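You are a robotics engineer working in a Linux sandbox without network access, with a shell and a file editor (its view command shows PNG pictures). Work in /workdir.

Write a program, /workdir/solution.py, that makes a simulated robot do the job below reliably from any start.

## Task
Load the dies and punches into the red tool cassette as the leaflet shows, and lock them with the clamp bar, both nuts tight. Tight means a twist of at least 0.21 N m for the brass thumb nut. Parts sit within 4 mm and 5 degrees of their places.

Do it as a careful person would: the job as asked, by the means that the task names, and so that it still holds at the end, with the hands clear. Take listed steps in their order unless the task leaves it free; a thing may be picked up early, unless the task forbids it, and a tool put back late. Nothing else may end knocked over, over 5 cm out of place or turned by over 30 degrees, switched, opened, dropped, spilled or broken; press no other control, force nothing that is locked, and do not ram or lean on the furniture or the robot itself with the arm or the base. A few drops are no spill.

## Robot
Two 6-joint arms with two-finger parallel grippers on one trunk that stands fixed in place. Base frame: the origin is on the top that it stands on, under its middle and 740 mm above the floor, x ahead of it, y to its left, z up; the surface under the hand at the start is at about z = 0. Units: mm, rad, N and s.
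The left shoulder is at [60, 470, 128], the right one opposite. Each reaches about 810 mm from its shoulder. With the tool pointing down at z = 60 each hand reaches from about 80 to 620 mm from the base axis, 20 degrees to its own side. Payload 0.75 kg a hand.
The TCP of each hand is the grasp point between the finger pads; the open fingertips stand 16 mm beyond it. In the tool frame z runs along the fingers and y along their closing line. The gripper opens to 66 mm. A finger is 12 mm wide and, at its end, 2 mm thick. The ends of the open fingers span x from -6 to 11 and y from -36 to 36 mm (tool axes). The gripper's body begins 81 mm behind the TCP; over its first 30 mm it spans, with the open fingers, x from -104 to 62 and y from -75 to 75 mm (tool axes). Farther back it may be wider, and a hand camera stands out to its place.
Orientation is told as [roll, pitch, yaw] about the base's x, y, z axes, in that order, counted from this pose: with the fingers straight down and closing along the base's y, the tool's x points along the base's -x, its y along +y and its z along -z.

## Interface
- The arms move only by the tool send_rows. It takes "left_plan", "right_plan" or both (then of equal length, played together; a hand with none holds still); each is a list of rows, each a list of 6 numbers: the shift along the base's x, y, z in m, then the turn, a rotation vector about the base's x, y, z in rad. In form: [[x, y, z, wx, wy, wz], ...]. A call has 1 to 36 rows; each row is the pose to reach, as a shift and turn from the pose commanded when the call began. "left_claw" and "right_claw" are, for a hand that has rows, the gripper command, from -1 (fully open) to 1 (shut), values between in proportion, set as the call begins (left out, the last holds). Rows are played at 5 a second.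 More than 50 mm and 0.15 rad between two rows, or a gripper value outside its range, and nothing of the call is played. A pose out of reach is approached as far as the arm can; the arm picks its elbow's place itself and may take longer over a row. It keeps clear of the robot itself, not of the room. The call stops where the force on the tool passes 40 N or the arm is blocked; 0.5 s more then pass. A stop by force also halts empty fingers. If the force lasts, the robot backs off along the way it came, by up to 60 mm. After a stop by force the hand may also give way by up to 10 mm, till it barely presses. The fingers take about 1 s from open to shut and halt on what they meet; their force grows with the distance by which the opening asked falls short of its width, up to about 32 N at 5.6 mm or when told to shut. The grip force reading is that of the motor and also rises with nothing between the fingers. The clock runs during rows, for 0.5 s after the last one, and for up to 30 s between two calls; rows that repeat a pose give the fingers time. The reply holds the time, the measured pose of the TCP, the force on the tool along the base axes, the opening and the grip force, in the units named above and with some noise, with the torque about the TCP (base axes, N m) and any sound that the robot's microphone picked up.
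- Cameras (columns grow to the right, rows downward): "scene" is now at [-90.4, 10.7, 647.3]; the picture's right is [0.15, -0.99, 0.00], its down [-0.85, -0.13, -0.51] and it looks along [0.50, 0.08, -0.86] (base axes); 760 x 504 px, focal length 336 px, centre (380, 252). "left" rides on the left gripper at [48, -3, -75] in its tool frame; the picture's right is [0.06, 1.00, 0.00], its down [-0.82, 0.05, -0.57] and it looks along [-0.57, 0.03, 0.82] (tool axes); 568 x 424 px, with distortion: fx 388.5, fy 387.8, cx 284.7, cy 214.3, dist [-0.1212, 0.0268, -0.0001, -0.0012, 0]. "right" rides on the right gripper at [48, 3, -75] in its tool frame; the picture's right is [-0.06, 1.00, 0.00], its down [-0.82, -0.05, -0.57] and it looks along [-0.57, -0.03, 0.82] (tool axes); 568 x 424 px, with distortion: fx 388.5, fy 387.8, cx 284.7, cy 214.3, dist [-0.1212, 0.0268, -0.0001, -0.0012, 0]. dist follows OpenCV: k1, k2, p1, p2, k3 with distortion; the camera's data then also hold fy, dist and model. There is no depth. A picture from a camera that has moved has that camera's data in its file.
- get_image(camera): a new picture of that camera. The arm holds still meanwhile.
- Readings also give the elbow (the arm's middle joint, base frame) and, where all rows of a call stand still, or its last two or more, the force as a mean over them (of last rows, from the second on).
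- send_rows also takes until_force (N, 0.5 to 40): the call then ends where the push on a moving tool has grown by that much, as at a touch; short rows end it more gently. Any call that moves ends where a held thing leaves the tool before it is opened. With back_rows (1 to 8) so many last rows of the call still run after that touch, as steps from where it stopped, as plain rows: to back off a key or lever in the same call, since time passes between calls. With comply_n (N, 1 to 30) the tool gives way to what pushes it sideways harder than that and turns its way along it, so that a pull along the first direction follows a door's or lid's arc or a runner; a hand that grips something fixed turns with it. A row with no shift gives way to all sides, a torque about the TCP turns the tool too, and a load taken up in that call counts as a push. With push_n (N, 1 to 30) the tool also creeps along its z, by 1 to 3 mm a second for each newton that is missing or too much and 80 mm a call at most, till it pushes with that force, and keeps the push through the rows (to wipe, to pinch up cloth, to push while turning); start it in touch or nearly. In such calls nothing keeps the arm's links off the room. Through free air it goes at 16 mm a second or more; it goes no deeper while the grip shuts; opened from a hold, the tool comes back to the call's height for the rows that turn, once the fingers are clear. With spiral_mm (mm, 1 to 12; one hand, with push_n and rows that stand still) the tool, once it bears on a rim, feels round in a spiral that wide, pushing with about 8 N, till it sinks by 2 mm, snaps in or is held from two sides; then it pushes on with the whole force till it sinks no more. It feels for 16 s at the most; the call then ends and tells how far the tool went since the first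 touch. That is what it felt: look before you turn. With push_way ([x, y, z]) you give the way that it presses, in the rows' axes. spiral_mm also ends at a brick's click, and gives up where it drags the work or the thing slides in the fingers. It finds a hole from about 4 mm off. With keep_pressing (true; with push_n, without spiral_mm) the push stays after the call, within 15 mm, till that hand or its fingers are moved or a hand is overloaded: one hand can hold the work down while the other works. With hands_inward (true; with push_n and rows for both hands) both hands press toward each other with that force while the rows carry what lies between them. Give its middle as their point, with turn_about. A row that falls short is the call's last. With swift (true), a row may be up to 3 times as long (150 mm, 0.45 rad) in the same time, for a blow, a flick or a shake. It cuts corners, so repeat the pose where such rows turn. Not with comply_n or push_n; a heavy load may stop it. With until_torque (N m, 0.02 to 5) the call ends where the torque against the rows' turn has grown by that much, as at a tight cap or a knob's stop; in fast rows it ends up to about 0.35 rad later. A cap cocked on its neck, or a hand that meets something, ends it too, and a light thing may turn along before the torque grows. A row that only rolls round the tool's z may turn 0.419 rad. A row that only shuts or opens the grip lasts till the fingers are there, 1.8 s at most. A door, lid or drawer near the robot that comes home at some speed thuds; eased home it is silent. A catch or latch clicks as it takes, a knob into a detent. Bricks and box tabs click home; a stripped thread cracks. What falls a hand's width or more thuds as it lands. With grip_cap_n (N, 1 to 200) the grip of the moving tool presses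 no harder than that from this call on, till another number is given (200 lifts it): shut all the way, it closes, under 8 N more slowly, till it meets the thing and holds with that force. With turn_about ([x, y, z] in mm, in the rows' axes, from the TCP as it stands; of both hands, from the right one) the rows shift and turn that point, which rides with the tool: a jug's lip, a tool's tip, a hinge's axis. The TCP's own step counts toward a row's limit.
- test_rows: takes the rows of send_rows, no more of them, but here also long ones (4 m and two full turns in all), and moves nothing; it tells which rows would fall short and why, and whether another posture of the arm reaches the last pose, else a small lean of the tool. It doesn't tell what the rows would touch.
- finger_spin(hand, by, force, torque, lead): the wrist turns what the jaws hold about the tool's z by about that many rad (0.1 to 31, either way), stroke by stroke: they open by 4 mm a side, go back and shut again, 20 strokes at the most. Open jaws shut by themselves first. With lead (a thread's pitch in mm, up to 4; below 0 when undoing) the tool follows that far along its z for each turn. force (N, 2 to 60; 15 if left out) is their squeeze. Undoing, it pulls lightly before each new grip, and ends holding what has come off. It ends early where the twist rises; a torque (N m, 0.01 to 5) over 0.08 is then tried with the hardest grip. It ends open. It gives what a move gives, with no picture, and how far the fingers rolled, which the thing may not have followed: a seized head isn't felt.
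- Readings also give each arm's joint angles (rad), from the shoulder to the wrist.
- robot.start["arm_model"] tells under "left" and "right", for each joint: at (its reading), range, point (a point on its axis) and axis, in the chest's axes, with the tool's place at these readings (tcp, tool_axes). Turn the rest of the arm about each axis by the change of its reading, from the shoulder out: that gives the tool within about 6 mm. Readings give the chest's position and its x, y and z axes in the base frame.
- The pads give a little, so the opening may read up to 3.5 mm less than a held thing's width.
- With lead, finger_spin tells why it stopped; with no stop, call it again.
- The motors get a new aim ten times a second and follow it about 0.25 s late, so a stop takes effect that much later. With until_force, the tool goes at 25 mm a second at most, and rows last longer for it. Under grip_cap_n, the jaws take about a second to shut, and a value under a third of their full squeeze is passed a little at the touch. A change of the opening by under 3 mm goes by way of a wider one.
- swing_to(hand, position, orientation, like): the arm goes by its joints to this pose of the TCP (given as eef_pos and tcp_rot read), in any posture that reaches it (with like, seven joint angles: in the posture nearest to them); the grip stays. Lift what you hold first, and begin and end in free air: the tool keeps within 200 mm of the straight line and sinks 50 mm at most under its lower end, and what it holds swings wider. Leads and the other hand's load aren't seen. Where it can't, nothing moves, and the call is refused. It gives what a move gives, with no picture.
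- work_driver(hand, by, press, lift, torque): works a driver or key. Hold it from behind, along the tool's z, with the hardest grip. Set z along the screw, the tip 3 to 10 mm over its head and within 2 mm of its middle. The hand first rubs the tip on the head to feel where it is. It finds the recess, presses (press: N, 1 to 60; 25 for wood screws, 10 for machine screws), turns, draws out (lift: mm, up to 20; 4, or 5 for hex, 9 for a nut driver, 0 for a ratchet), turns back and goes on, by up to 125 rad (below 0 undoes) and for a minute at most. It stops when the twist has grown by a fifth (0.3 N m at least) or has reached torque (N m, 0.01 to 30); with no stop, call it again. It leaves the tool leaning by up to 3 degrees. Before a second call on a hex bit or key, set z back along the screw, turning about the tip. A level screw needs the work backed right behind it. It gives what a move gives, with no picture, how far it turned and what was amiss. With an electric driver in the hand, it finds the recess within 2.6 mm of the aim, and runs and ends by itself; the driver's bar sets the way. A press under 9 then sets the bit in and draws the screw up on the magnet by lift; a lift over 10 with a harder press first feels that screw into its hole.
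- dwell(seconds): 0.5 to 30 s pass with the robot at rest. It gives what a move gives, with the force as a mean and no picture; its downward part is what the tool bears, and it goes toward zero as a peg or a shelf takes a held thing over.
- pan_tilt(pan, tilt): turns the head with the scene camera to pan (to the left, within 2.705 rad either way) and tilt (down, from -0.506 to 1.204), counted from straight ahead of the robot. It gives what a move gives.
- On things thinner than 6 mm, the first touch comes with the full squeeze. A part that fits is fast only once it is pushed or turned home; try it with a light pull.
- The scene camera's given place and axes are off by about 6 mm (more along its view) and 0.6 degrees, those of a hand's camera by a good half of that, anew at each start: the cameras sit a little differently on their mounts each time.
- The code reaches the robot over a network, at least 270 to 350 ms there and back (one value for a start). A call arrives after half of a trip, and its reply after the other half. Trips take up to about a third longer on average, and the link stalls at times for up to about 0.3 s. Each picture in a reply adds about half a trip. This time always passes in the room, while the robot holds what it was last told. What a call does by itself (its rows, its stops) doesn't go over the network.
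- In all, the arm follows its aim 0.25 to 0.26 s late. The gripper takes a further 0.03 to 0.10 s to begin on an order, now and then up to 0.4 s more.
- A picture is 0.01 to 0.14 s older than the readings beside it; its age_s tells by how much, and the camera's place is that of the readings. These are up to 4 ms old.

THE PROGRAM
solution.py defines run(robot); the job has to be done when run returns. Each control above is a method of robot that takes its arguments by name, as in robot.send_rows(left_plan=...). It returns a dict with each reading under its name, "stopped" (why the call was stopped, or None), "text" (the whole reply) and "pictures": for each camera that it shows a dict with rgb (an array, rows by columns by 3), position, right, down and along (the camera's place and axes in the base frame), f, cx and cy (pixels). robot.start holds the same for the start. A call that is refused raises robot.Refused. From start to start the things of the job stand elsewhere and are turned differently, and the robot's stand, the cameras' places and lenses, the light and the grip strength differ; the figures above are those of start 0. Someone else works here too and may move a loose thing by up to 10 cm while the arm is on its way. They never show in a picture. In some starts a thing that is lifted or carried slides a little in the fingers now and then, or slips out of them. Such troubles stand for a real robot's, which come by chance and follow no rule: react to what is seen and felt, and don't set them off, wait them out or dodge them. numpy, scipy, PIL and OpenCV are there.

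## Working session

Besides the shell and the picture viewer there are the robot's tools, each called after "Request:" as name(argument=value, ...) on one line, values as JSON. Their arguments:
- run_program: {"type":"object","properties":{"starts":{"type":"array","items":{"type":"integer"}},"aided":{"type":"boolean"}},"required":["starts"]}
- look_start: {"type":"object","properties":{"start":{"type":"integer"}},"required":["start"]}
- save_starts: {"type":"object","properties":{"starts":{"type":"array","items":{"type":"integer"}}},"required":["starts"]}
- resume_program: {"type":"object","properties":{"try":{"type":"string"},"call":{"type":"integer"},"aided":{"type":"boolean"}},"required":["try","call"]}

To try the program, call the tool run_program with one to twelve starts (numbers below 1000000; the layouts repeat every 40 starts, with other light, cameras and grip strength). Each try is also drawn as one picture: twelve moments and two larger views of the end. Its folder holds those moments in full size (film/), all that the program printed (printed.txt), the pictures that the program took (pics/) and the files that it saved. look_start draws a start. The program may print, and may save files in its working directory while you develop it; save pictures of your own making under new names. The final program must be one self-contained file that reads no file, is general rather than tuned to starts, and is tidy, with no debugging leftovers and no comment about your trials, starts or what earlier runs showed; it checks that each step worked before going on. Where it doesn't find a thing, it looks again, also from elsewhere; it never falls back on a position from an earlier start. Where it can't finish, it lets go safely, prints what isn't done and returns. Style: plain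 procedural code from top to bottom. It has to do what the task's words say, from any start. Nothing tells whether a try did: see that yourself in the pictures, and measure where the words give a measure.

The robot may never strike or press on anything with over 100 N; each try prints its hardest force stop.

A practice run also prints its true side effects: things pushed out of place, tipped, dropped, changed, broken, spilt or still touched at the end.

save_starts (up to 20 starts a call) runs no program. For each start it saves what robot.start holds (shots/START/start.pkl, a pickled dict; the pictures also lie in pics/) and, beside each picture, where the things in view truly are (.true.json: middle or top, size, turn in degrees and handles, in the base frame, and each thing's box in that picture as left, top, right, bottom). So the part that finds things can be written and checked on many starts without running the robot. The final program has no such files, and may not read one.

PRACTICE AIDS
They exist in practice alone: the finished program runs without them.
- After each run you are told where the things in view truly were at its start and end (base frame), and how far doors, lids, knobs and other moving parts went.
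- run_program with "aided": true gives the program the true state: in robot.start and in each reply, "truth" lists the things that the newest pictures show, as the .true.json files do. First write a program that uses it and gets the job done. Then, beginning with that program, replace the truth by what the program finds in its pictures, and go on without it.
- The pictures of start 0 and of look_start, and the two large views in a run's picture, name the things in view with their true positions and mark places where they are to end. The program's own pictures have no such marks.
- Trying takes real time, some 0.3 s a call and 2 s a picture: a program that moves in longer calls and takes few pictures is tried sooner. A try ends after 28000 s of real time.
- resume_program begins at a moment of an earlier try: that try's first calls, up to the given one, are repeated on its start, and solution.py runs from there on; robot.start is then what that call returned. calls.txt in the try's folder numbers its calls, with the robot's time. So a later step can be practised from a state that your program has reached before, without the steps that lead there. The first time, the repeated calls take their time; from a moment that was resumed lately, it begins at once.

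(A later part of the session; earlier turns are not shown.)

```bash
cd /workdir && cat src/s4.py src/s5.py
```

```text
# ------------------------------------------------------------------------------------- keeping clear

HOME = (250, 435, 280)


def body_of(arm, q):
    frames = joint_frames(arm['base'], q)
    return [new_thing('upper arm', frames[1]), new_thing('forearm', frames[2]), new_thing('hand', frames[5])]


def fingers_at(T, opening):
    return [new_thing(('finger cover', side), T @ shift(y=side * opening / 2)) for side in (1, -1)]


def whole_arm(arm):
    return body_of(arm, posture(arm)) + fingers_at(tool(arm), arm['opening'])


def other_arm(w, arm):
    return next(other for other in w['arms'] if other['side'] != arm['side'])


def things_about(w, *but):
    """All that stands on the table, except the given things."""
    return [thing for thing in w['room'] + w['plates'] + w['parts'] + w['unknown']
            if not any(thing is other for other in but)]


def clearance(points, radii, things, table=True):
    """For each set of points (poses x points x 3), the least gap of balls around them to things and table."""
    gaps = (points[..., Z] - radii).min(-1) if table else np.full(len(points), 99.0)
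    low, high = points.min(1), points.max(1)
    reach = 30 + np.max(radii)
    for thing in things:
        shape = thing['shape']
        corners = put(thing['T'], shape['corners'])
        rows = np.flatnonzero(np.maximum(low - corners.max(0), corners.min(0) - high).max(1) < reach)
        local = put(inv(thing['T']), points[rows])
        row, point = np.nonzero((np.abs(local - shape['centre']) - shape['half']).max(-1) < 30 + radii)
        np.minimum.at(gaps, rows[row], distance_to(shape, local[row, point]) - radii[point] - thing.get('berth', 0))
    return gaps


def base_clearance(arm, q, opening):
    """For postures q, the hand's gap to the zone round the arm's base which the robot does not let it enter."""
    T = joint_frames(shift(z=70), q - arm['offsets'])[-1]
    finger, rail = np.array([(3, 0, 7), (-16, 17, -38), (19, 19, -42)]), np.array([(5, 88, -105), (-95, 15, -115)])
    x, y, z = np.concatenate([put(T @ shift(y=side * opening / 2), finger * [1, side, 1]) for side in (1, -1)]
                             + [put(T, rail * [1, side, 1]) for side in (1, -1)], 1).T
    return norm(np.dstack([x - 61, np.abs(y) - 60 + 0.23 * x.clip(0), np.abs(z) - 10]).clip(0)).min(0) - 57


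def arm_clearance(arm, q, opening, things):
    """For postures q, the least gap of the fingers, and of the hand and links less a margin for their size."""
    frames = joint_frames(arm['base'], q)
    finger, hand = SHAPES['finger skin'], SHAPES['hand skin']
    upper, fore = np.linspace([10, 0, 190], [55, 0, 300], 4), np.linspace([0, 0, 40], [0, 0, 300], 8)
    points = np.concatenate([put(frames[5] @ shift(y=side * opening / 2), finger * [1, side, 1]) for side in (1, -1)]
                            + [put(frames[5], hand), put(frames[1], upper), put(frames[2], fore)], 1)
    radii = np.repeat([0.0, 7, 58, 48], [2 * len(finger), len(hand), len(upper), len(fore)])
    return np.minimum(clearance(points, radii, things), base_clearance(arm, q, opening))


def part_clearance(shape, poses, things, table=True):
    if 'skin' not in shape:
        shape['skin'] = skin_points(shape['solids'], 1.8 * shape['spacing'] + 2)
    return clearance(put(poses, shape['skin']), np.zeros(len(shape['skin'])), things, table)


def way_is_clear(arm, a, b, things, ends, berth):
    """Whether the joints can go straight from a to b.  Near the `ends` (pose, gap) the berth shrinks."""
    poses = tool_at(arm, np.array([a, b]))
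    count = int(max(norm(poses[1, :3, 3] - poses[0, :3, 3]) / 14, np.abs(b - a).max() / 0.07)) + 2
    q = np.linspace(a, b, count)
    poses = tool_at(arm, q)
    needed = np.min([np.minimum(gap - 2 + berth * norm(poses[:, :3, 3] - T[:3, 3]) / 150, berth) for T, gap in ends], 0)
    return passable(arm, q) and (gaps_at(arm, q, things) > needed).all()


def gaps_at(arm, q, things):
    gaps = arm_clearance(arm, q, arm['opening'], things)
    if arm['held']:
        gaps = np.minimum(gaps, part_clearance(arm['held']['shape'], tool_at(arm, q) @ arm['held']['grip'], things))
    return gaps


def detours(arm, q):
    """The posture itself, then postures above it and drawn in toward the shoulder."""
    raised = joints_for(arm['base'], shift(z=[25, 55, 90, 140, 200]) @ tool_at(arm, q))
    drawn_in = np.array([q[0], -0.45, 1.85, 0, 1.6, q[5]])
    inward = np.array([-0.45 * arm['side'], -0.4, 1.85, 0, 1.6, q[5]])
    found = np.r_[raised, [q + share * (drawn_in - q) for share in (0.15, 0.3, 0.6, 1)], [inward]]
    return [q] + list(found[(joint_margin(arm, found) > 0) & (np.abs(found - q)[:, 3:].max(1) < 1.8)])


def effort(arm, a, b):
    """A measure of the way between postures, in mm."""
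    return (np.abs(b - a) * [350, 350, 250, 50, 60, 30]).sum(-1)


def plan_way(w, arm, start, goal, berth=18):
    """The shortest of a few ways, through up to two further postures, that keeps clear of everything."""
    things = things_about(w) + [dict(part, berth=20) for part in whole_arm(other_arm(w, arm))]
    ends = list(zip(tool_at(arm, np.array([start, goal])), gaps_at(arm, np.array([start, goal]), things)))
    firsts, lasts, clear = detours(arm, start), detours(arm, goal), {}
    ways = [[start, a, b, goal] for a in firsts for b in lasts]
    for way in sorted(ways, key=lambda way: effort(arm, np.array(way[:-1]), np.array(way[1:])).sum()):
        for a, b in (way[:2], way[2:], way[1:3]):
            if (id(a), id(b)) not in clear:
                clear[id(a), id(b)] = a is b or way_is_clear(arm, a, b, things, ends, berth)
            if not clear[id(a), id(b)]:
                break
        else:
            return way
    return None


def travel(w, arm, goal):
    """Brings the arm to a posture, gently if it holds something, and slows down toward the end."""
    way = plan_way(w, arm, posture(arm), goal) or plan_way(w, arm, posture(arm), goal, 10)
    if way is None:
        raise Setback('the %s arm finds no clear way' % arm['name'])
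    path = []
    for a, b in zip(way, way[1:]):
        if a is not b:
            move = change(tool_at(arm, a), tool_at(arm, b))
            rows = max(norm(move[:3]) / 36, norm(move[3:]) / 0.11, np.abs(b - a).max() / 0.11) * (1.3 if arm['held'] else 1)
            speeds = np.r_[0.5, np.ones(int(rows)), 0.5, 0.2]
            path += [a + (b - a) * share for share in np.cumsum(speeds) / speeds.sum()]
    follow(arm, path)


def home_of(arm):
    return joints_for(arm['base'], shift(*np.multiply(HOME, [1, arm['side'], 1])) @ pointing(0, 0))


def park(w, arm):
    if np.abs(posture(arm) - home_of(arm)).max() > 0.12:
        travel(w, arm, home_of(arm))


def park_both(w):
    for arm in sorted(w['arms'], key=lambda arm: arm is not w['at work']):
        park(w, arm)


def take_over(w, arm):
    """Makes this the arm at work: the other one gets out of the way."""
    park(w, other_arm(w, arm))
    w['at work'] = arm


# --------------------------------------------------------------------------------------------- looking

CELL = 3.0
GROUND = np.stack(np.meshgrid(np.arange(-330, 930, CELL), np.arange(-840, 840, CELL), indexing='ij'), -1)


def disc(diameter):
    return cv2.getStructuringElement(cv2.MORPH_ELLIPSE, (2 * int(diameter / 2) + 1,) * 2)


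def from_above(view, mask, z):
    """A mask of the picture laid out on the level z, in the cells of GROUND."""
    uv = project(view, np.dstack([GROUND, np.full(GROUND.shape[:2], z)]).reshape(-1, 3))
    return (mask & view['valid'])[pixels(mask, uv)].reshape(GROUND.shape[:2]).astype(np.uint8)


def patches(mask, least):
    """The places of the connected patches of a ground mask that cover at least so many square mm."""
    count, labels, stats, _ = cv2.connectedComponentsWithStats(mask)
    return [GROUND[labels == i].astype(np.float32) for i in range(1, count) if stats[i, 4] * CELL ** 2 >= least]


def coloured(view, colour):
    return developed(view)['areas'][1 + COLOURS.index(colour)] > 110


def find_plates(view, kind):
    """Cassettes or racks in a view from above, found by their colour and size, best first."""
    shape, yaws, matches, found = SHAPES[kind], np.radians(np.arange(0, 180, 4)), [], []
    mask = from_above(view, coloured(view, shape['colour']), RACK_TOP).astype(np.float32)
    offsets = GROUND[:121, :121] - GROUND[60, 60]
    for yaw in yaws:
        beyond = (np.abs(offsets @ turn(Z, yaw)[:2, :2]) - shape['half'][:2]).max(-1)
        inside, around = beyond < 0, (beyond > 6) & (beyond < 24)
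        matches.append(cv2.filter2D(mask, -1, inside / inside.sum() - around / around.sum()))
    best, yaws = np.max(matches, 0), yaws[np.argmax(matches, 0)]
    while best.max() > 0.4:
        centre, yaw = GROUND.reshape(-1, 2)[best.argmax()], yaws.flat[best.argmax()]
        best[norm(GROUND - centre) < 150] = 0
        guesses = [new_thing(kind, shift(*centre) @ turn(Z, yaw + half)) for half in (0, np.pi)]
        found.append(max((fit(guess, [view], [], ON_TABLE) for guess in guesses), key=score_of))
    return sorted((plate for plate in found if plate['shares'][0] > 0.5), key=score_of, reverse=True)


def find_room(w, view):
    """Puts the walls at the table's far and left edges, and a tall block where something large hides the table."""
    table = cv2.morphologyEx(from_above(view, developed(view)['areas'][0] < 128, 0), cv2.MORPH_OPEN, disc(7))
    centre, sides, angle = cv2.minAreaRect(np.concatenate(patches(table, 4000)))
    quarters = round(angle / 90)
    T, (a, b) = shift(*centre) @ turn(Z, np.radians(angle - 90 * quarters)), np.roll(sides, quarters) / 2
    w['table'] = dict(shape=hull_shape([box(-a, a, -b, b, -1, 0)]), T=T)
    w['room'] = [dict(new_thing('pole', np.eye(4)), berth=5)]
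    w['room'] += [new_thing('arm base', shift(*arm['base'][:2, 3])) for arm in w['arms']]
    known = silhouette(view, view['covers'] + w['plates'] + w['room'], 4)
    hidden = from_above(view, (view['areas'][0] >= 128) & ~known, 0) * on_table(w, GROUND, 6)
    for span in ((a, a + 300, -b, b), (-a, a, b, b + 300)):
        w['room'].append(dict(kind='wall', shape=hull_shape([box(*span, 0, 900)]), T=T, berth=3))
    white = from_above(view, coloured(view, 'white'), 0)
    count, labels = cv2.connectedComponents(cv2.morphologyEx(hidden, cv2.MORPH_OPEN, np.ones((25, 25))))
    for block in (labels == i for i in range(1, count)):
        paper = white[block].mean() > 0.4
        if not paper:
            block = cv2.dilate(block.astype(np.uint8), disc(41)) * cv2.morphologyEx(hidden, cv2.MORPH_OPEN, disc(7)) > 0
        foot = cv2.convexHull(GROUND[block].astype(np.float32))[:, 0]
        foot = np.c_[np.r_[foot, foot + (foot - view['T'][:2, 3]) * 0.3], np.zeros(2 * len(foot))]
        w['room'].append(dict(kind='block', shape=hull_shape([np.r_[foot, foot + [140 * paper, 0, 330]]]),
                              T=np.eye(4), berth=3))


def on_table(w, places, margin):
    local = (places[..., :2] - w['table']['T'][:2, 3]) @ w['table']['T'][:2, :2]
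    return (np.abs(local) < w['table']['shape']['half'][:2] - margin).all(-1)


def scene_view(w):
    park_both(w)
    view = new_view(w['robot'].get_image(camera='scene')['pictures']['scene'])
    view.update(given=view['T'], T=view['T'] @ w['scene error'], covers=sum(map(whole_arm, w['arms']), []))
    return view


def hand_view(w, arm):
    picture = w['robot'].get_image(camera=arm['name'])['pictures'][arm['name']]
    view = new_view(picture, tool(arm) @ arm['mount'])
    view.update(arm=arm, read=arm['read'], covers=fingers_at(tool(arm), arm['opening'])
                + body_of(arm, posture(arm))[:2] + whole_arm(other_arm(w, arm)))
    return view


LOOKS = np.array([pointing(yaw, pitch) @ turn(Z, roll) for pitch in (0, 0.35, 0.7) for yaw in np.arange(12) * np.pi / 6
                  for roll in np.arange(4 if pitch else 1) * np.pi / 2])


def outlooks(w, arm, spot, distances):
    """Clear postures from which the hand camera sees a spot between the fingers, and the camera's places."""
    places = np.array([48, 0, -75]) + np.outer(distances, [-0.4, 0, 0.917])
    q = joints_for(arm['base'], (shift(*spot) @ LOOKS[:, None] @ shift(*-places.T)).reshape(-1, 4, 4))
    q = q[joint_margin(arm, q) > 0.08]
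    q = q[arm_clearance(arm, q, WIDE, things_about(w)) > 22]
    eyes = (tool_at(arm, q) @ arm['mount'])[:, :3, 3]
    rays = spot + (eyes - spot)[:, None] * np.linspace(0.25, 1, 12)[:, None]
    free = clearance(rays, np.zeros(12), w['room'] + w['parts']) > 8
    return q[free], eyes[free]


def line_up(view, plates, reach=80):
    """The turn of the camera that lays the plates on what the picture shows."""
    margin, best = reach // 2, (-np.inf, None)
    maps = np.pad(clue_maps(view, [], 4), ((0, 0), (margin, margin), (margin, margin)))
    windows = sliding_window_view(maps, (2 * margin + 1,) * 2, (1, 2))
    for roll in np.radians(np.arange(-9, 10, 1.5)):
        camera, score = view['T'] @ turn(Z, roll), 0
        for plate in plates:
            shape, M = plate['shape'], inv(camera) @ plate['T']
            chosen, weights = seen_along(shape, inv(M)[:3, 3] - shape['centre'])
            uv = project(view, shape['points'][chosen], inv(M)) / 2
            weights = weights * (np.abs(uv - view['c'] / 2) < view['c'] / 2).all(1)
            seen = windows[(clue_of(shape, chosen, M), *pixels(view['valid'][::2, ::2], uv))]
            score = score + weights @ seen.reshape(len(chosen), -1)
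        down, right = (np.array(divmod(int(score.argmax()), 2 * margin + 1)) - margin) * 2 / view['f']
        if score.max() > best[0]:
            best = score.max(), turn(Z, roll) @ twist([0, 0, 0, down, -right, 0])
    return best[1]


def calibration_postures(w, arm, count):
    """Postures as unlike as can be, from which the cassette or the nearest rack is seen."""
    cassette = w['cassette']['T']
    rack = min(w['plates'][1:] or w['plates'], key=lambda plate: norm(plate['T'][:3, 3] - arm['base'][:3, 3]))
    spots = [put(cassette, np.array([0, y, 20.0])) for y in (-70, 70)] + [(rack['T'] + cassette)[:3, 3] / 2, rack['T'][:3, 3]]
    q = np.concatenate([outlooks(w, arm, spot, [250])[0] for spot in spots])
    q = q[(np.abs(q[:, 5]) < 2.5) & (np.abs(q[:, 3]) < 1.4) & (joint_margin(arm, q) > 0.15)]
    scaled = q * [2, 1.5, 1.5, 1, 1.5, 0.6]
    chosen = [norm(scaled - np.median(scaled, 0)).argmin()]
    while len(chosen) < count:
        chosen.append(norm(scaled[:, None] - scaled[chosen]).min(1).argmax())
    tour = [chosen.pop(0)]
    while chosen:
        tour.append(chosen.pop(effort(arm, q[tour[-1]], q[chosen]).argmin()))
    return q[tour]


def calibrate(w, scene):
    """Looks at cassette and racks with both hands, and fits the joints' offsets, the places of arms and
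    cameras, and the places of cassette and racks to all these pictures."""
    plates, views = w['plates'], [scene]
    first = [shift(*plate['T'][:2, 3]) @ turn(Z, np.arctan2(*plate['T'][[1, 0], 0])) for plate in plates]
    spread = np.r_[np.tile(np.r_[0.006, 0.008, 0.01, 0.03, 0.04, 0.04, np.repeat([3, 0.004, 3.5, 0.006], 3)], 2),
                   np.repeat([6, 0.01], 3), np.tile([15, 15, 0.03], len(plates))]

    def poses_at(x):
        for arm, (offsets, base, mount) in zip(w['arms'], x[:36].reshape(2, 3, 6)):
            arm.update(offsets=offsets, base=shoulder_at(arm['side']) @ twist(base),
                       mount=camera_mount(arm['side']) @ twist(mount))
        w['scene error'] = twist(x[36:42])
        for plate, T, part in zip(plates, first, x[42:].reshape(-1, 3)):
            plate['T'] = T @ twist([part[0], part[1], 0, 0, 0, part[2]])
        scene['T'] = scene['given'] @ w['scene error']
        for arm in w['arms']:
            own = [view for view in views[1:] if view['arm'] is arm]
            for view, T in zip(own, tool_at(arm, np.reshape([view['read'] for view in own], (-1, 6)) + arm['offsets'])):
                view['T'], view['tool'] = T @ arm['mount'], T
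        return (inv(np.array([view['T'] for view in views]))[:, None] @ [plate['T'] for plate in plates]).reshape(-1, 4, 4)

    def refit(x, widths, turned=np.eye(4)):
        poses = poses_at(x)
        drift = np.zeros((len(poses), 6))
        drift[-len(plates):] = [change(M, inv(turned) @ M) for M in poses[-len(plates):]]
        for view in views[1:]:
            view['covers'] = fingers_at(view['tool'], WIDE)
        links = [(view, plate['shape'], []) for view in views for plate in plates]
        x = adjust(links, poses_at, spread, widths, x, drift)[0]
        seen, borne = sum(agreement(views[-1], plate['shape'], M, []) for plate, M in zip(plates, poses_at(x)[-len(plates):]))[0]
        return x, borne / (seen + 20)

    x = refit(np.zeros(len(spread)), (2, 1.5, 1, 1))[0]
    for arm in w['arms']:
        take_over(w, arm)
        for q in calibration_postures(w, arm, 8):
            try:
                travel(w, arm, q)
            except Setback:
                swing(arm, posture(arm))
                continue
            views.append(hand_view(w, arm))
            fitted, share = refit(x, (5, 4, 3, 2, 1.5, 1.5, 1, 1), line_up(views[-1], plates))
            if share > 0.45:
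                x = fitted
            else:
                views.pop()
                poses_at(x)
        if sum(view.get('arm') is arm for view in views) < 5:
            raise Setback('the %s hand camera does not find the cassette' % arm['name'])
    refit(x, (1.5, 1, 0.8, 0.8))


def spots_in(w, view):
    """Places where the view shows something on the table, or on cassette or racks, that is not accounted for."""
    scale = view['f'] / view['T'][Z, 3]
    margin = int(3 * scale) + 2
    table = cv2.erode(silhouette(view, [w['table']]).astype(np.uint8), disc(9)) > 0
    strange = (developed(view)['areas'][0] > 128) & table
    for plate in w['plates']:
        solids, top = plate['shape']['solids'], plate['shape']['top']
        body, studs = (dict(plate, shape=dict(solids=[s for s in solids if (s[:, Z].max() > top) == high]))
                       for high in (False, True))
        odd = silhouette(view, [body]) & ~coloured(view, plate['shape']['colour']) & ~silhouette(view, [studs], margin)
        odd = cv2.morphologyEx(odd.astype(np.uint8), cv2.MORPH_OPEN, disc(17 * scale)) > 0
        strange = strange & ~silhouette(view, [plate], margin) | odd
    known = [thing for thing in w['room'] if thing['kind'] != 'wall'] + w['parts'] + view['covers']
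    strange = from_above(view, strange & ~silhouette(view, known, margin), 24)
    amount = cv2.GaussianBlur(cv2.morphologyEx(strange, cv2.MORPH_OPEN, disc(3)).astype(np.float32), (0, 0), 12 / CELL)
    peaks = (amount == cv2.dilate(amount, disc(15))) & (amount > 0.2)
    return [(np.r_[place, 24], size) for place, size in zip(GROUND[peaks], amount[peaks])]


def look_at(w, spot):
    """Two hand views of a spot from different sides, taken with the nearer arm if it can."""
    for arm in sorted(w['arms'], key=lambda arm: norm(spot - arm['base'][:3, 3]) - 60 * (arm is w['at work'])):
        q, eyes = outlooks(w, arm, spot, [200, 235, 280])
        rays, views = (eyes - spot) / norm(eyes - spot)[:, None], []
        cost = 3 * norm(eyes - spot) + 900 * np.abs(rays[:, Z] - 0.77)
        while len(views) < 2 and np.isfinite(cost).any():
            best = (cost + 0.6 * effort(arm, posture(arm), q)).argmin()
            cost[best] = np.inf
            take_over(w, arm)
            if plan_way(w, arm, posture(arm), q[best]):
                travel(w, arm, q[best])
                views.append(hand_view(w, arm))
                cost += 2500 * (rays @ rays[best] - 0.55).clip(0)
        if views:
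            return views
    return []
```

```bash
cd /workdir && cat src/s6.py src/s7.py
```

```text
# ----------------------------------------------------------------------------------- finding the parts

STOCK = ['clamp bar', 'ear punch', 'ear punch', 'orange punch', 'blue punch', 'green die', 'red die', 'blue die',
         'yellow die', 'nut', 'nut']


def missing(w):
    left = list(STOCK)
    for part in w['parts']:
        left.remove(part['kind'])
    return left


def without(things, thing):
    return [other for other in things if other is not thing]


def forget(w, part):
    """Takes a part off the list and notes where it was last."""
    w['parts'] = without(w['parts'], part)
    w['lost'].insert(0, part)


def remember(w, part):
    """Puts a part on the list; if that has all of its kind already, in place of the most doubtful of them."""
    if part['kind'] not in missing(w):
        forget(w, min((other for other in w['parts'] if other['kind'] == part['kind']), key=lambda p: p['shares'][0]))
    w['parts'].append(part)
    w['lost'] = [other for other in w['lost'] if other['kind'] in missing(w)]


def screens(w, part=None):
    """The things that may hide a part."""
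    return without(w['parts'] + w['plates'], part)


def convincing(thing):
    """Whether enough of a fitted thing is seen and borne out.  A nut's knurled rim suits its model less well."""
    edges, _, colour = thing['shares']
    if thing['kind'] == 'nut':
        return thing['seen'][0] > 25 and edges > 0.38 and colour > 0.6
    return thing['seen'][0] > 25 and edges > 0.47 and thing['score'] > 0


def clearly_better(a, b):
    return a['score'] > 1.08 * b['score'] + 3 and apart(a, b) > 2


def or_askew(thing, views, others, widths):
    """A fitted thing, or the same at another height and tilt if that suits the views clearly better."""
    loose = fit(thing, views, others, ANY_WAY, widths)
    return loose if clearly_better(loose, thing) else thing


def or_reversed(part, views, others):
    """A fitted part, or the same with its ear at the other end if that suits the views better."""
    if not part['shape'].get('ear'):
        return part
    return max(part, fit(dict(part, T=part['T'] @ turn(Z, np.pi)), views, others, ANY_WAY * 0.1), key=score_of)


def floors_at(w, spot):
    """The heights on which something may rest near a spot."""
    floors = [0]
    for plate in w['plates']:
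        if (np.abs(put(inv(plate['T']), spot)) < plate['shape']['half'] + 20)[:2].all():
            floors += [plate['shape']['top'], SEAT]
            if plate is w['cassette'] and len(w['parts']) > 9:
                floors += [BAR_SEAT, NUT_SEAT, NUT_ON_STUD, 68.5]
    return floors


def recognise(w, spot, views):
    """The part that the views show at a spot, if any: resting on a flat top, where it was last, or lying anyhow."""
    known, wanted = screens(w), sorted(set(missing(w)))
    bar, small = [kind for kind in wanted if kind == 'clamp bar'], [kind for kind in wanted if kind != 'clamp bar']
    last = [part for part in w['lost'] if norm((centre_of(part) - spot)[:2]) < 40]
    for kinds, any_way in ((bar, False), (sorted(set(STOCK[1:])), False), (small, True), (bar, True)):
        found = search(kinds, spot, views, known, floors_at(w, spot), any_way) if kinds else []
        found += [fit(part, views, known, ANY_WAY) for part in last if part['kind'] in kinds]
        if found:
            part = or_reversed(or_askew(max(found, key=score_of), views, known, FROM_AFAR), views, known)
            if convincing(part) and not collides(part, known, 4.5):
                return part
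    return None


def still_there(w, part, scene):
    seen, borne = agreement(scene, part['shape'], inv(scene['T']) @ part['T'], screens(w, part) + w['room'][:3])[1]
    return borne > 0.55 * seen - 0.5


def overviews(w, scene):
    """The scene view, then views of the table from above with the hands."""
    yield scene
    for arm in w['arms']:
        for x, y in ((440, 480), (440, 230), (280, 40), (150, 250), (0, 170)):
            q, eyes = outlooks(w, arm, np.array([x, y * arm['side'], 0.0]), [290, 340])
            take_over(w, arm)
            for best in np.argsort(-eyes[:, Z])[:5]:
                if plan_way(w, arm, posture(arm), q[best]):
                    travel(w, arm, q[best])
                    yield hand_view(w, arm)
                    break


def next_spot(w, view, tried):
    """Where to look next: at the bar, at the nearest thing not accounted for, where a part was last, and
    only then at the far end of the table."""
    arm, far = w['at work'], w['cassette']['T'][X, 3] + 330
    yellow = from_above(view, coloured(view, 'yellow') & ~silhouette(view, w['room'], 2), 5)
    spots = [(0, np.r_[patch.mean(0), 24]) for patch in patches(yellow, 3000) if 'clamp bar' in missing(w)]
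    spots += [(norm(spot - tool(arm)[:3, 3]) + 1000 * (spot[Y] * arm['side'] < 0) + 4000 * (spot[X] > far), spot)
              for spot, _ in spots_in(w, view)]
    spots += [(3000, np.r_[centre_of(part)[:2], 24]) for part in w['lost']]
    spots = [(cost, spot) for cost, spot in spots if all(norm(spot - other) > 25 for other in tried)]
    return min(spots, key=lambda entry: entry[0])[1] if spots else None


def find_missing(w, scene):
    """Looks closely at every spot where a missing part may be; meanwhile the hands keep above all that may stand."""
    w['unknown'], tried, looks = [new_thing('unseen', np.eye(4))], [], 0
    for view in overviews(w, scene):
        while missing(w) and looks < 30 and (spot := next_spot(w, view, tried)) is not None:
            part, looks = recognise(w, spot, look_at(w, spot) + [view]), looks + 1
            if part is None or part['kind'] not in missing(w):
                tried.append(spot)
            if part is not None:
                remember(w, part)
        if not missing(w):
            break
    w['given up'] = missing(w)


def look_over(w, needed=None):
    """Brings the list of parts up to date: forgets those that have gone, and finds those that are missing."""
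    scene = scene_view(w)
    for part in list(w['parts']):
        if not still_there(w, part, scene):
            forget(w, part)
    if missing(w) and (missing(w) != w['given up'] or needed in missing(w)):
        find_missing(w, scene)
    w['unknown'] = [new_thing('unknown', shift(*spot[:2])) for spot, size in spots_in(w, scene)
                    if size > 0.5 and all(norm(spot - centre_of(part)) > 90 for part in w['parts'])]


def on_cassette(w, part):
    return (np.abs(put(inv(w['cassette']['T']), centre_of(part))) < w['cassette']['shape']['half'])[:2].all()


def inspect(w):
    """Looks at the parts on the cassette from two sides and measures them anew."""
    parts = [part for part in w['parts'] if on_cassette(w, part)]
    views = look_at(w, put(w['cassette']['T'], np.array([0, 0, 70.0]))) if parts else []
    for part in parts if views else []:
        others = screens(w, part)
        seen = or_askew(fit(part, views, others, NEARBY), views, others, FROM_AFAR)
        if convincing(seen):
            part.update(seen)
        elif seen['seen'][0] > 60 and seen['shares'][0] < 0.33:
            forget(w, part)


# -------------------------------------------------------------------------------------------- planning

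HOVER, MOVE_COST = 55.0, 2.5
PLAYS = (5.0, 2.4)


def holds_on(shape):
    """Where the pads may take a part: a frame between them with y along their line, the width, how far along
    the fingers its origin may lie, and a cost."""
    lengthwise = turn(Z, np.pi / 2)
    if shape['family'] == 'nut':
        return [(shift(z=11.2) @ turn(Z, yaw), 29.7, (9, 12), 0) for yaw in np.arange(4) * np.pi / 4]
    if shape['family'] == 'bar':
        return ([(shift(x, 0, 85.6), 15.3, (9, 12), abs(x) / 10) for x in (-10, 0, 10)]
                + [(shift(x, 0, 26) @ lengthwise, 9.8, (9,), 4) for x in (-34, 34)])
    holds = [(shift(z=z) @ lengthwise, shape['length'], (9, 14, 19), 0.3 + abs(z - shape['weight_at'][Z]) / 15)
             for z in (20, 31, 42)]
    if shape['family'] == 'die':
        return holds + [(shift(z=36), 26, (9, 13), 0), (shift(z=47), 26, (9, 13), 0.4),
                        (shift(z=29.4) @ turn(X, np.pi / 2), 58.8, (7,), 1.5)]
    return holds + [(shift(z=35), 26, (9, 13), 0), (shift(z=63), 13.8, (9, 13), 0.8)]


def grasps_of(shape):
    """Poses of the tool in the part's frame, their widths and their costs."""
    if 'grasps' not in shape:
        finger, found = SHAPES['finger skin'], []
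        for pads, width, depths, cost in holds_on(shape):
            skin = np.concatenate([(finger + [0, width / 2 + 1, 0]) * [1, side, 1] for side in (1, -1)])
            for pitch, roll, depth in product(np.radians(np.arange(-180, 180, 7.5)), (0, np.pi), depths):
                T = pads @ pointing(0, pitch) @ turn(Z, roll) @ shift(-2.5, 0, -depth)
                fingers, hand = (distance_to(shape, put(T, points)).min() for points in (skin, SHAPES['hand skin']))
                if fingers > 0.9 and hand > 8:
                    found.append((T, width, cost + 0.15 * abs(depth - 9) + 0.7 * min(abs(pitch), 1)))
        shape['grasps'] = [np.array(column) for column in zip(*found)]
    return shape['grasps']


def headroom(shape, T, things):
    """How far a part has to be lifted from a pose to be well clear of everything."""
    lifts = np.arange(25, 130, 5.0)
    cramped = part_clearance(shape, shift(z=lifts) @ T, things) < 10
    return lifts[np.argmin(cramped)] if not cramped.all() else 60.0


def stations(arm, T, lift):
    """Postures for tool poses at which a part is taken or left: there, on the way in, and with the part lifted."""
    return joints_for(arm['base'], np.array([T, T @ shift(z=-HOVER / 2), T @ shift(z=-HOVER), shift(z=lift) @ T]))


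def reach_costs(arm, T, lift):
    """What it costs to work at these tool poses as far as joints and table are concerned; infinite if it cannot be.
    Postures like those in which the step has failed cost more."""
    costs = np.full(len(T), np.inf)
    corners = np.array([(62, 0, -70), (-120, 0, -94), (32, 0, -28), (-28, 0, -28), (0, 75, -72), (0, -75, -72)])
    near = norm((T @ [0, 0, -200, 1] - arm['base'][:, 3])) < 600
    rows = np.flatnonzero(near & (T[:, Z, Z] < -0.2) & (put(T, corners)[..., Z].min(1) > 8))
    q = stations(arm, T[rows], lift[rows])
    margin = np.where(np.abs(q - q[0]).max((0, 2)) < 0.9, joint_margin(arm, q).min(0), -1)
    costs[rows] = np.where(margin > 0.03, 4 * (0.25 - margin).clip(0) + 0.4 * (1 + T[rows, Z, Z]), np.inf)
    for failure in arm['failures']:
        costs[rows] += 1.5 * (np.abs(q - failure).max(-1).min(0) < 0.3)
    return costs


def gap_costs(arm, T, lift, width, things):
    """What it costs to work at these tool poses as far as other things are concerned, for each of the plays."""
    q, costs = stations(arm, T, lift), np.full((len(PLAYS), len(T)), np.inf)
    for i, play in enumerate(PLAYS):
        rows = np.flatnonzero(costs.min(0) > i)
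        if len(rows):
            opening = np.tile(np.minimum(width[rows] + 2 * play, WIDE), len(q))
            gaps = arm_clearance(arm, q[:, rows].reshape(-1, 6), opening, things).reshape(len(q), -1).min(0)
            costs[i, rows] = np.where(gaps > -1.5, i + 0.3 * (5 - gaps).clip(0) + 3 * (1 - gaps).clip(0), np.inf)
    return costs


def free_poses(w, part, toward, count=8):
    """Poses in which a part can rest on the table at a few open spots, and a cost for each."""
    shape, things, spots = part['shape'], things_about(w, part), []
    grid = np.array([(x, y, 30.0) for x in range(60, 560, 20) for y in range(-460, 470, 20)])
    grid = grid[on_table(w, grid, 60)]
    room = clearance(grid[:, None], np.array([60.0]), things, False) + 60
    costs = (norm(grid - centre_of(part)) + norm(grid - toward)) / 600 + (80 - room).clip(0) / 25
    costs[room < 38] = np.inf
    while len(spots) < count and np.isfinite(costs).any():
        spots.append((grid[costs.argmin()], costs.min()))
        costs[norm(grid - spots[-1][0]) < 110] = np.inf
    rests = shape['rests'] + [rest @ turn(Z, np.pi) for rest in shape['rests'] if abs(rest[Z, Z]) < 0.9 and not shape.get('ear')]
    turns = np.concatenate([turn(Z, np.arange(12) * np.pi / 6) @ rest for rest in rests])
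    turns = shift(*(-put(turns, shape['centre'][None])[:, 0, :2]).T, -put(turns, shape['corners'])[..., Z].min(1)) @ turns
    poses = np.concatenate([shift(*spot[:2]) @ turns for spot, _ in spots] + [turns[:0]])
    costs = np.repeat([cost - spots[0][1] for _, cost in spots], len(turns))
    clear = part_clearance(shape, poses, things, False) > 12
    return poses[clear], costs[clear]


def cheapest_chains(costs, fees, tolls, ends):
    """For moves that pass a part from pose to pose: the least cost from the ends to each pose, and to having
    it in each grasp of each arm.  `costs` is indexed by pose, arm and grasp."""
    standing = np.where(ends, 0, np.inf)
    for _ in range(4):
        carried = (costs + (standing + tolls)[:, None, None]).min(0) + fees
        standing = np.minimum(standing, (costs + carried).min((1, 2)))
    return standing, carried


def first_move(w, part, goals, stops, tolls, fees):
    """The first of the cheapest moves that bring a part to one of the goals, by way of stops on the table.
    Clearances are worked out only for the moves that come into question."""
    shape, things = part['shape'], things_about(w, part)
    grasps, widths, _ = grasps_of(shape)
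    poses, tolls = np.r_[part['T'][None], goals, stops], np.r_[np.zeros(1 + len(goals)), tolls]
    index = np.arange(len(poses))
    lifts = np.r_[headroom(shape, part['T'], things), [headroom(shape, goals[0], things)] * len(goals), [30] * len(stops)]
    costs = np.array([[reach_costs(dict(arm, held=part), T @ grasps, np.full(len(grasps), lift)) for arm in w['arms']]
                      for T, lift in zip(poses, lifts)], np.float32)
    open_question = np.isfinite(costs)
    for _ in range(150):
        behind, taken = cheapest_chains(costs, fees, tolls, index == 0)
        ahead, left = cheapest_chains(costs, fees, tolls, (index > 0) & (index <= len(goals)))
        if not np.isfinite(ahead[0]):
            break
        through = costs + tolls[:, None, None] + np.minimum(behind[:, None, None] + left, ahead[:, None, None] + taken)
        through[~open_question] = np.inf
        if through.min() < ahead[0] + 1e-3:
            chosen = np.argsort(through, None)[:min(150, np.isfinite(through).sum())]
            for a, arm in enumerate(w['arms']):
                p, _, g = (i[chosen // len(grasps) % 2 == a] for i in np.unravel_index(chosen, costs.shape))
                if len(p):
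                    costs[p, a, g] += gap_costs(arm, poses[p] @ grasps[g], lifts[p], widths[g], things).min(0)
            open_question.flat[chosen] = False
            continue
        a, g = np.unravel_index((costs[0] + left).argmin(), left.shape)
        p = 1 + (costs[:, a, g] + ahead + tolls)[1:].argmin()
        play = PLAYS[gap_costs(w['arms'][a], poses[0] @ grasps[[g]], lifts[:1], widths[[g]], things).argmin()]
        opening = min(widths[g] + 2 * play, WIDE)
        arm, rest = dict(w['arms'][a], opening=opening, held=None), dict(w, parts=without(w['parts'], part))
        start, end = (stations(arm, poses[i] @ grasps[g], lifts[i]) for i in (0, p))
        if not plan_way(w, arm, home_of(arm), start[2]):
            costs[0, a, g] = np.inf
        elif not plan_way(rest, dict(arm, opening=widths[g], held=dict(part, grip=inv(grasps[g]))), start[3], end[3]):
            costs[p, a, g] = np.inf
        else:
            return dict(cost=ahead[0], arm=w['arms'][a], grasp=grasps[g], width=widths[g], opening=opening,
                        goal=poses[p], last=p <= len(goals))
    return dict(cost=np.inf)


def fees_for(w, part, variety):
    """The cost of a move by each arm with each grasp.  With `variety`, other grasps than the best come up."""
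    costs = grasps_of(part['shape'])[2]
    return MOVE_COST + costs + variety * w['random'].random((2, len(costs)))


def plan_move(w, part, goal, variety):
    """The next move of a part toward a goal, if there is one."""
    goals, fees = goal @ twins(part['shape']), fees_for(w, part, variety)
    move = first_move(w, part, goals, goals[:0], [], fees)
    if move['cost'] > 2 * MOVE_COST + 0.5:
        move = first_move(w, part, goals, *free_poses(w, part, goal[:3, 3]), fees)
    return move if np.isfinite(move['cost']) else None


def plan_making_room(w, part, goal, loose):
    """A loose neighbour that keeps a part from being moved, and the move that takes it away."""
    for other in sorted(loose, key=lambda other: norm(centre_of(other) - centre_of(part)))[:3]:
        if plan_move(dict(w, parts=without(w['parts'], other)), part, goal, 0):
            poses = free_poses(w, other, centre_of(other))[0]
            poses = poses[norm(poses[:, :3, 3] - centre_of(part)) > 170]
            move = first_move(w, other, poses, poses[:0], [], fees_for(w, other, 0)) if len(poses) else {}
            if 'arm' in move:
                return other, move
    return None, None
```

```bash
cd /workdir && cat src/s8.py src/s9.py
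```

```text
# -------------------------------------------------------------------------------------------- handling

NEARBY = np.array([2.5, 2.5, 0.6, 0.01, 0.01, 0.05])
SLID_DOWN, IN_HAND = np.array([0.25, 1.5, 4, 0.015, 0.12, 0.015]), np.array([4, 1.5, 4, 0.015, 0.12, 0.015])
NUDGES = [(0, 0), (0, 0), (0.8, 0), (-0.8, 0), (0, 0.8), (0, -0.8), (1.3, 0.5), (-1.3, -0.5)]
DOWN = np.array([0, 0, -1])


def holds(arm):
    return -5 < arm['opening'] - arm['held']['width'] < 3


def pick(w, part, move):
    """Looks at the part from close by, takes it and lifts it."""
    arm, name = move['arm'], part['kind']
    take_over(w, arm)
    grip(arm, move['opening'])
    travel(w, arm, joints_for(arm['base'], part['T'] @ move['grasp'] @ shift(z=-HOVER)))
    seen = fit(part, [hand_view(w, arm)], screens(w, part), NEARBY, CLOSE_UP)
    forget(w, part)
    if not convincing(seen):
        raise Setback('the %s is not where it was' % name)
    goal, lift = seen['T'] @ move['grasp'], headroom(seen['shape'], seen['T'], things_about(w))
    if not feel_along(arm, goal @ shift(z=[-39, -26, -13, 0]), goal[:3, Z]):
        raise Setback('the fingers meet something on the way to the ' + name)
    settle(arm, goal, 1.2)
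    grip(arm, 0)
    along_pads = change(np.eye(4), inv(tool(arm)) @ goal) * [1, 0, 1, 0, 1, 0]
    arm['held'] = dict(seen, grip=twist(along_pads) @ inv(move['grasp']), width=move['width'])
    if not holds(arm):
        raise Setback('the fingers do not hold the ' + name)
    glide(arm, shift(z=lift) @ tool(arm), 5, learn=False)


def look_in_hand(w, arm):
    """Finds out how the held part sits between the fingers now: it may have slid down or swung on the pads."""
    view, held, T = hand_view(w, arm), arm['held'], tool(arm)
    if not holds(arm):
        raise Setback('the %s has slipped out' % held['kind'])
    level = np.cross(T[:3, Y], DOWN) / norm(np.cross(T[:3, Y], DOWN))
    pads = frame(np.c_[level, T[:3, Y], np.cross(level, T[:3, Y])], put(T, np.array([2.5, 0, 9])))

    def best_fit(spread, *slides):
        guesses = [pads @ shift(x, 0, z) @ turn(Y, a) @ inv(pads) @ T @ held['grip'] for x, z, a in product(*slides)]
        return max((fit(dict(held, T=guess), [view], screens(w), spread, CLOSE_UP, pads) for guess in guesses), key=score_of)

    best = best_fit(SLID_DOWN if held['kind'] == 'clamp bar' else IN_HAND, [0], [0, 5], [-0.12, 0, 0.12])
    for slides in (([-5, 0, 5], [-4, 2, 8], [-0.15, 0, 0.15]), ([-10, -4, 4, 10], [0, 7, 14, 21], np.arange(-2, 3) / 4)):
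        loose = best_fit(IN_HAND, *slides)
        best = loose if clearly_better(loose, best) else best
        if convincing(best):
            held['grip'] = inv(T) @ best['T']
            return True
    return False


def lower(arm, entry, goal, height):
    """Lowers the held part from a height over the entry pose, slides it to the goal and seats it there."""
    hold = inv(arm['held']['grip'])
    heights = np.linspace(height, 2.5, int(height / 9) + 2)[1:]
    if not feel_along(arm, shift(z=heights) @ entry @ hold, DOWN):
        return False
    push = (goal - entry)[:3, 3]
    if push.any():
        push = push / norm(push)
        glide(arm, shift(*2.5 * (push - DOWN)) @ goal @ hold, 2, learn=False)
    for depth in (1.5, 3.5):
        glide(arm, shift(*push + depth * DOWN) @ goal @ hold, 2, learn=False)
        if miss(arm, goal @ hold)[Z] < 2:
            return True
    return False


def lose_hold(w, arm):
    held, arm['held'] = arm['held'], None
    w['lost'].insert(0, dict(held, T=tool(arm) @ held['grip']))


def let_go(w, arm):
    """Lets the part bear its own weight, opens and draws back."""
    width = arm['held']['width']
    lose_hold(w, arm)
    follow(arm, posture(arm)[None], learn=False)
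    grip(arm, width + 8)
    glide(arm, tool(arm) @ shift(z=-HOVER), 7)


def set_down(w, arm, entry, goal, exact):
    """Carries the held part over the entry pose and puts it down at the goal; then looks where it stands."""
    held = arm['held']
    top = height = headroom(held['shape'], entry, things_about(w))
    travel(w, arm, joints_for(arm['base'], shift(z=height) @ entry @ inv(held['grip'])))
    for nudge in NUDGES if exact else NUDGES[:2]:
        height = min(top, miss(arm, entry @ inv(held['grip']))[Z] + 14)
        if miss(arm, entry @ inv(held['grip']))[Z] < top - 6:
            glide(arm, shift(z=height) @ entry @ inv(held['grip']), 4)
        if not look_in_hand(w, arm) and exact:
            raise Setback('the %s is not to be made out in the hand' % held['kind'])
        if lower(arm, entry @ shift(*nudge), goal @ shift(*nudge), height):
            break
    else:
        if exact:
            raise Setback('the %s does not go in' % held['kind'])
    let_go(w, arm)
    view, others = hand_view(w, arm), screens(w)
    part = fit(new_thing(held['kind'], goal), [view], others, NEARBY * [1, 1, 0.5, 0.5, 0.5, 0.5], CLOSE_UP)
    part = or_askew(part, [view], others, CLOSE_UP)
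    if convincing(part):
        remember(w, part)


def put_aside(w, arm):
    """Puts the held part down on an open spot of the table."""
    held = arm['held']
    part = dict(held, T=tool(arm) @ held['grip'])
    poses, costs = free_poses(w, part, part['T'][:3, 3])
    T, lift = poses @ inv(held['grip']), np.full(len(poses), 30.0)
    costs = costs + reach_costs(arm, T, lift) + MOVE_COST * (poses[:, Z, Z] < 0.9)
    for i in np.argsort(costs)[:min(60, np.isfinite(costs).sum())]:
        if (np.isfinite(gap_costs(arm, T[[i]], lift[[i]], np.array([held['width']]), things_about(w)).min())
                and plan_way(w, arm, posture(arm), stations(arm, T[i], 30)[3])):
            return set_down(w, arm, poses[i], poses[i], False)
    feel_along(arm, shift(z=-np.arange(8, 400, 8.0)) @ tool(arm), DOWN)
    let_go(w, arm)


def back_off(arm):
    """Gets a low hand up: back along the fingers if it is empty, else straight up, or up and toward the shoulder."""
    T = tool(arm)
    inward = (arm['base'] - T)[:3, 3] * [1, 1, 0] / norm((arm['base'] - T)[:2, 3])
    rise = (170 if arm['held'] else 140) - T[Z, 3]
    goals = [] if arm['held'] else [T @ shift(z=-min(rise, HOVER))]
    goals += [shift(*rise * share * (inward * lean - DOWN)) @ T for share in (1, 0.5, 0.25) for lean in (0, 0.3)]
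    for goal in goals if rise > 5 else []:
        if passable(arm, np.r_[[posture(arm)], line(arm, T, goal, 8)]):
            return glide(arm, goal, 8, learn=False)


def recover(w):
    """After a setback: gets the hand into free air and empty."""
    arm = w['at work']
    arm['failures'].append(posture(arm))
    swing(arm, posture(arm))
    if arm['held']:
        grip(arm, 0)
        if not holds(arm):
            lose_hold(w, arm)
    if not arm['held']:
        grip(arm, min(max(arm['opening'] + 6, 20), WIDE))
    back_off(arm)
    if arm['held']:
        put_aside(w, arm)


# ------------------------------------------------------------------------------------------------ nuts

SPIN, SNUG_READING, TIGHT_READING = 2.6, 0.27, 0.37


def over_stud(arm, stud, height, spin=None):
    """Postures with the fingers straight down along a stud, closing across the cassette unless a spin is given."""
    q = joints_for(arm['base'], stud @ shift(z=height) @ pointing(np.pi / 2, 0))
    q[..., 5] = (q[..., 5] + np.pi / 2) % np.pi - np.pi / 2 if spin is None else spin
    return q


def take_nut(arm, stud, height, spin):
    """From above the stud, takes the nut so that the hand pushes it to no side."""
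    swing(arm, over_stud(arm, stud, 100, spin))
    follow(arm, over_stud(arm, stud, np.array([90, 82, 76, 73]), spin))
    if not feel_along(arm, tool_at(arm, over_stud(arm, stud, np.array([height]), spin)), DOWN):
        raise Setback('the fingers meet something on the way to the nut')
    settle(arm, tool_at(arm, over_stud(arm, stud, height, spin)))
    grip(arm, 0)
    if not 25 < arm['opening'] < 33:
        raise Setback('the fingers do not hold the nut')
    arm['way'] = np.eye(6)[5]
    follow(arm, posture(arm)[None], learn=False)


def leave_nut(arm, stud):
    grip(arm, 39)
    follow(arm, over_stud(arm, stud, np.array([72, 80, 90, 100]), posture(arm)[5]), learn=False)


def run_down(arm, stud, left, gently):
    """Turns the nut by one long stroke from a shallow grip; returns how far the wrist got."""
    take_nut(arm, stud, max(NUT_SEAT + left + 20, 66), -SPIN)
    angles = np.linspace(0, 2 * SPIN, 37 if gently else 17)[1:]
    with suppress(Setback):
        send(arm, arm['sent'] + np.outer(angles, np.eye(6)[5]), **({'until_torque': 0.25} if gently else {}))
    turned = posture(arm)[5] + SPIN
    leave_nut(arm, stud)
    return turned


def tighten(arm, stud, height):
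    """Turns the nut in short steps from a deep grip; returns the greatest twist that the wrist felt."""
    take_nut(arm, stud, height, over_stud(arm, stud, height)[5] - 0.25)
    twists = [0]
    while len(twists) < 5 and max(twists) < TIGHT_READING:
        send(arm, arm['sent'] + np.outer([0.06, 0.12, 0.12], np.eye(6)[5]))
        twists.append(abs(arm['twist']))
    leave_nut(arm, stud)
    return max(twists)


def screw_down(w, nut, stud):
    """Runs a nut down its stud stroke by stroke, till it is seen on its seat and was felt to be tight twice."""
    def ease(arm):
        margin = joint_margin(arm, over_stud(arm, stud, np.array([57, 100]))).min()
        return min(margin, 0.3) - norm(arm['base'][:3, 3] - stud[:3, 3]) / 5000

    arm = max(w['arms'], key=ease)
    take_over(w, arm)
    grip(arm, 39)
    travel(w, arm, over_stud(arm, stud, 100))
    twists, turned = [0], 0
    for stroke in range(18):
        seen = fit(nut, [hand_view(w, arm)], screens(w, nut), np.array([0.5, 0.5, 2.4, 0.003, 0.003, 0.005]), CLOSE_UP)
        if not convincing(seen) or norm((seen['T'] - stud)[:2, 3]) > 3:
            forget(w, nut)
            raise Setback('the nut is not on its stud')
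        nut.update(seen)
        left, stopped = nut['T'][Z, 3] - NUT_SEAT, False
        if sum(twist >= TIGHT_READING for twist in twists) >= 2 and left < 1.2:
            return
        if twists[-1] < SNUG_READING:
            angle = run_down(arm, stud, left, left < 2 or turned > 30)
            turned, stopped = turned + angle, angle < 2 * SPIN - 0.3 and left < 3
        if twists[-1] >= SNUG_READING or stopped or left < 0.8 or turned > 38:
            twists.append(tighten(arm, stud, 58 + stroke % 3))
    raise Setback('the nut does not come tight')


# --------------------------------------------------------------------------------------------- the job

def place(kind, x, y, z, heading=1):
    """A place in the cassette's frame; parts in a slot are pushed home along their heading, where an ear points too."""
    return dict(kind=kind, T=shift(x, y, z) @ turn(Z, heading * np.pi / 2), tight=False, tries=0)


def leaflet():
    far = [('ear punch', 50, 1), ('ear punch', -50, -1), ('orange punch', 12.5, 1), ('blue punch', -17.5, 1)]
    near = [('green die', 50), ('red die', 20), ('blue die', -15), ('yellow die', -55)]
    return ([place(kind, SLOT_X, y, SEAT, heading) for kind, y, heading in far]
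            + [place(kind, -SLOT_X, y, SEAT) for kind, y in near] + [place('clamp bar', 0, 0, BAR_SEAT)]
            + [place('nut', 0, y, NUT_ON_STUD) for y in (STUD_Y, -STUD_Y)])


def occupant(w, place):
    """The part that sits in a place as it should."""
    for part in w['parts']:
        if part['kind'] == place['kind']:
            offs = inv(w['cassette']['T'] @ place['T']) @ part['T'] @ twins(part['shape'])
            off = offs[offs[:, X, X].argmax()]
            low = NUT_SEAT - NUT_ON_STUD if part['kind'] == 'nut' else 0
            if norm(off[:2, 3]) < 3.3 and low - 2 < off[Z, 3] < 2 and off[Z, Z] > np.cos(0.06) and (
                    off[X, X] > np.cos(0.06) or part['kind'] == 'nut'):
                return part
    return None


def way_in(w, place):
    """The pose over which a part comes down and the pose at which it ends: in a slot, flush with what is ahead."""
    T = w['cassette']['T'] @ place['T']
    if SHAPES[place['kind']]['family'] not in ('die', 'punch'):
        return T, T
    middle, half = put(inv(T), w['cassette']['T'][:3, 3])[X], SHAPES[place['kind']]['length'] / 2
    ahead, behind = middle + SLOT_END - half, middle - SLOT_END + half
    for part in filter(None, (occupant(w, other) for other in w['places'] if other is not place)):
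        x, y, _ = put(inv(T), part['T'][:3, 3])
        if abs(y) < 5 and x > 0:
            ahead = min(ahead, x - part['shape']['length'] / 2 - half)
        elif abs(y) < 5:
            behind = max(behind, x + part['shape']['length'] / 2 + half)
    if ahead - behind < 8:
        return [T @ shift(x=(ahead + behind) / 2)] * 2
    return T @ shift(x=ahead - 4), T @ shift(x=ahead)


def fill(w, place):
    """Makes the next move toward filling a place."""
    settled = [occupant(w, other) for other in w['places']]
    loose = [part for part in w['parts'] if not any(part is other for other in settled)]
    suitable = [part for part in loose if part['kind'] == place['kind']]
    if not suitable:
        raise Setback('no %s is to be found' % place['kind'])
    side = w['cassette']['T'][:3, Y] * place['T'][Y, 3]
    suitable.sort(key=lambda part: (not on_cassette(w, part), -centre_of(part) @ side))
    entry, goal = way_in(w, place)
    park_both(w)
    for part in suitable:
        move = plan_move(w, part, goal, min(0.5 * place['tries'], 3))
        if move:
            pick(w, part, move)
            over = entry @ inv(goal) @ move['goal'] if move['last'] else move['goal']
            return set_down(w, move['arm'], over, move['goal'], move['last'])
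    for part in suitable:
        other, move = plan_making_room(w, part, goal, without(loose, part))
        if move:
            pick(w, other, move)
            return set_down(w, move['arm'], move['goal'], move['goal'], False)
    forget(w, suitable[0])
    raise Setback('there is no way to bring the %s to its place' % place['kind'])


def undone(w):
    if not w['ready']:
        return w['places']
    return [place for place in w['places'] if not occupant(w, place) or place['kind'] == 'nut' and not place['tight']]


def next_place(w):
    """The first step that is left, unless it has failed too often or a nut has locked it in."""
    locked = any(place['kind'] == 'nut' and occupant(w, place) for place in w['places'])
    for place in undone(w)[:1]:
        if place['tries'] < 10 and (place['kind'] == 'nut' or not locked):
            return place
    return None


def work(w, doubtful):
    """Takes the leaflet's steps in order, each time starting from what is seen.  The cassette is inspected
    when in doubt, before the bar goes on and at the end."""
    while True:
        look_over(w, next_place(w) and next_place(w)['kind'])
        place = next_place(w)
        if doubtful or not w['inspected'] and (place is None or place['kind'] == 'clamp bar'):
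            inspect(w)
            doubtful, w['inspected'] = False, True
            continue
        if place is None:
            return
        w['inspected'] = False
        for arm in w['arms'] if place['tries'] == 0 else []:
            arm['failures'] = []
        try:
            if occupant(w, place):
                screw_down(w, occupant(w, place), w['cassette']['T'] @ shift(*place['T'][:2, 3]))
                place['tight'] = True
            else:
                place['tight'] = False
                fill(w, place)
        finally:
            place['tries'] += 1


def get_ready(w):
    """Parks the arms, finds cassette, racks and room, and calibrates arms and cameras."""
    for arm in w['arms']:
        w['at work'] = arm
        if w['plates']:
            park(w, arm)
        else:
            glide(arm, shift(HOME[X], tool(arm)[Y, 3], HOME[Z]) @ pointing(0, 0), 40, learn=False)
            swing(arm, home_of(arm))
    for pan, tilt in ((0, 1.05), (0.3, 0.95), (-0.3, 0.95)):
        w['robot'].pan_tilt(pan=pan, tilt=tilt)
        scene = scene_view(w)
        cassettes = find_plates(scene, 'cassette')
        if cassettes:
            break
    else:
        raise Setback('the cassette is not to be seen')
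    w.update(cassette=cassettes[0], plates=cassettes[:1] + find_plates(scene, 'rack')[:2])
    find_room(w, scene)
    calibrate(w, scene)
    find_room(w, scene)
    w['ready'] = True


def new_world(robot):
    return {'robot': robot, 'arms': [new_arm(robot, 'left', 1), new_arm(robot, 'right', -1)], 'at work': None,
            'ready': False, 'scene error': np.eye(4), 'room': [], 'plates': [], 'parts': [], 'lost': [], 'given up': [],
            'unknown': [new_thing('unseen', np.eye(4))], 'places': leaflet(), 'inspected': False,
            'random': np.random.default_rng(0)}


def carry_out(w):
    """Works till all is done or nothing more can be done, and takes up the work again after each setback."""
    for setbacks in range(30):
        try:
            if setbacks:
                recover(w)
            if not w['ready']:
                get_ready(w)
            return work(w, setbacks > 0)
        except Exception as trouble:
            print('Setback:', trouble)


def leave(w):
    """Puts down what a hand may still hold and parks the arms."""
    for attempt in range(3):
        with suppress(Exception):
            if attempt or w['at work']['held']:
                recover(w)
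            return park_both(w)


def report(w):
    for place in undone(w):
        print('Not done:', place['kind'])
    if not undone(w):
        print('All parts are in the cassette and both nuts are tight.')


def run(robot):
    build_shapes()
    w = new_world(robot)
    carry_out(w)
    leave(w)
    report(w)
```

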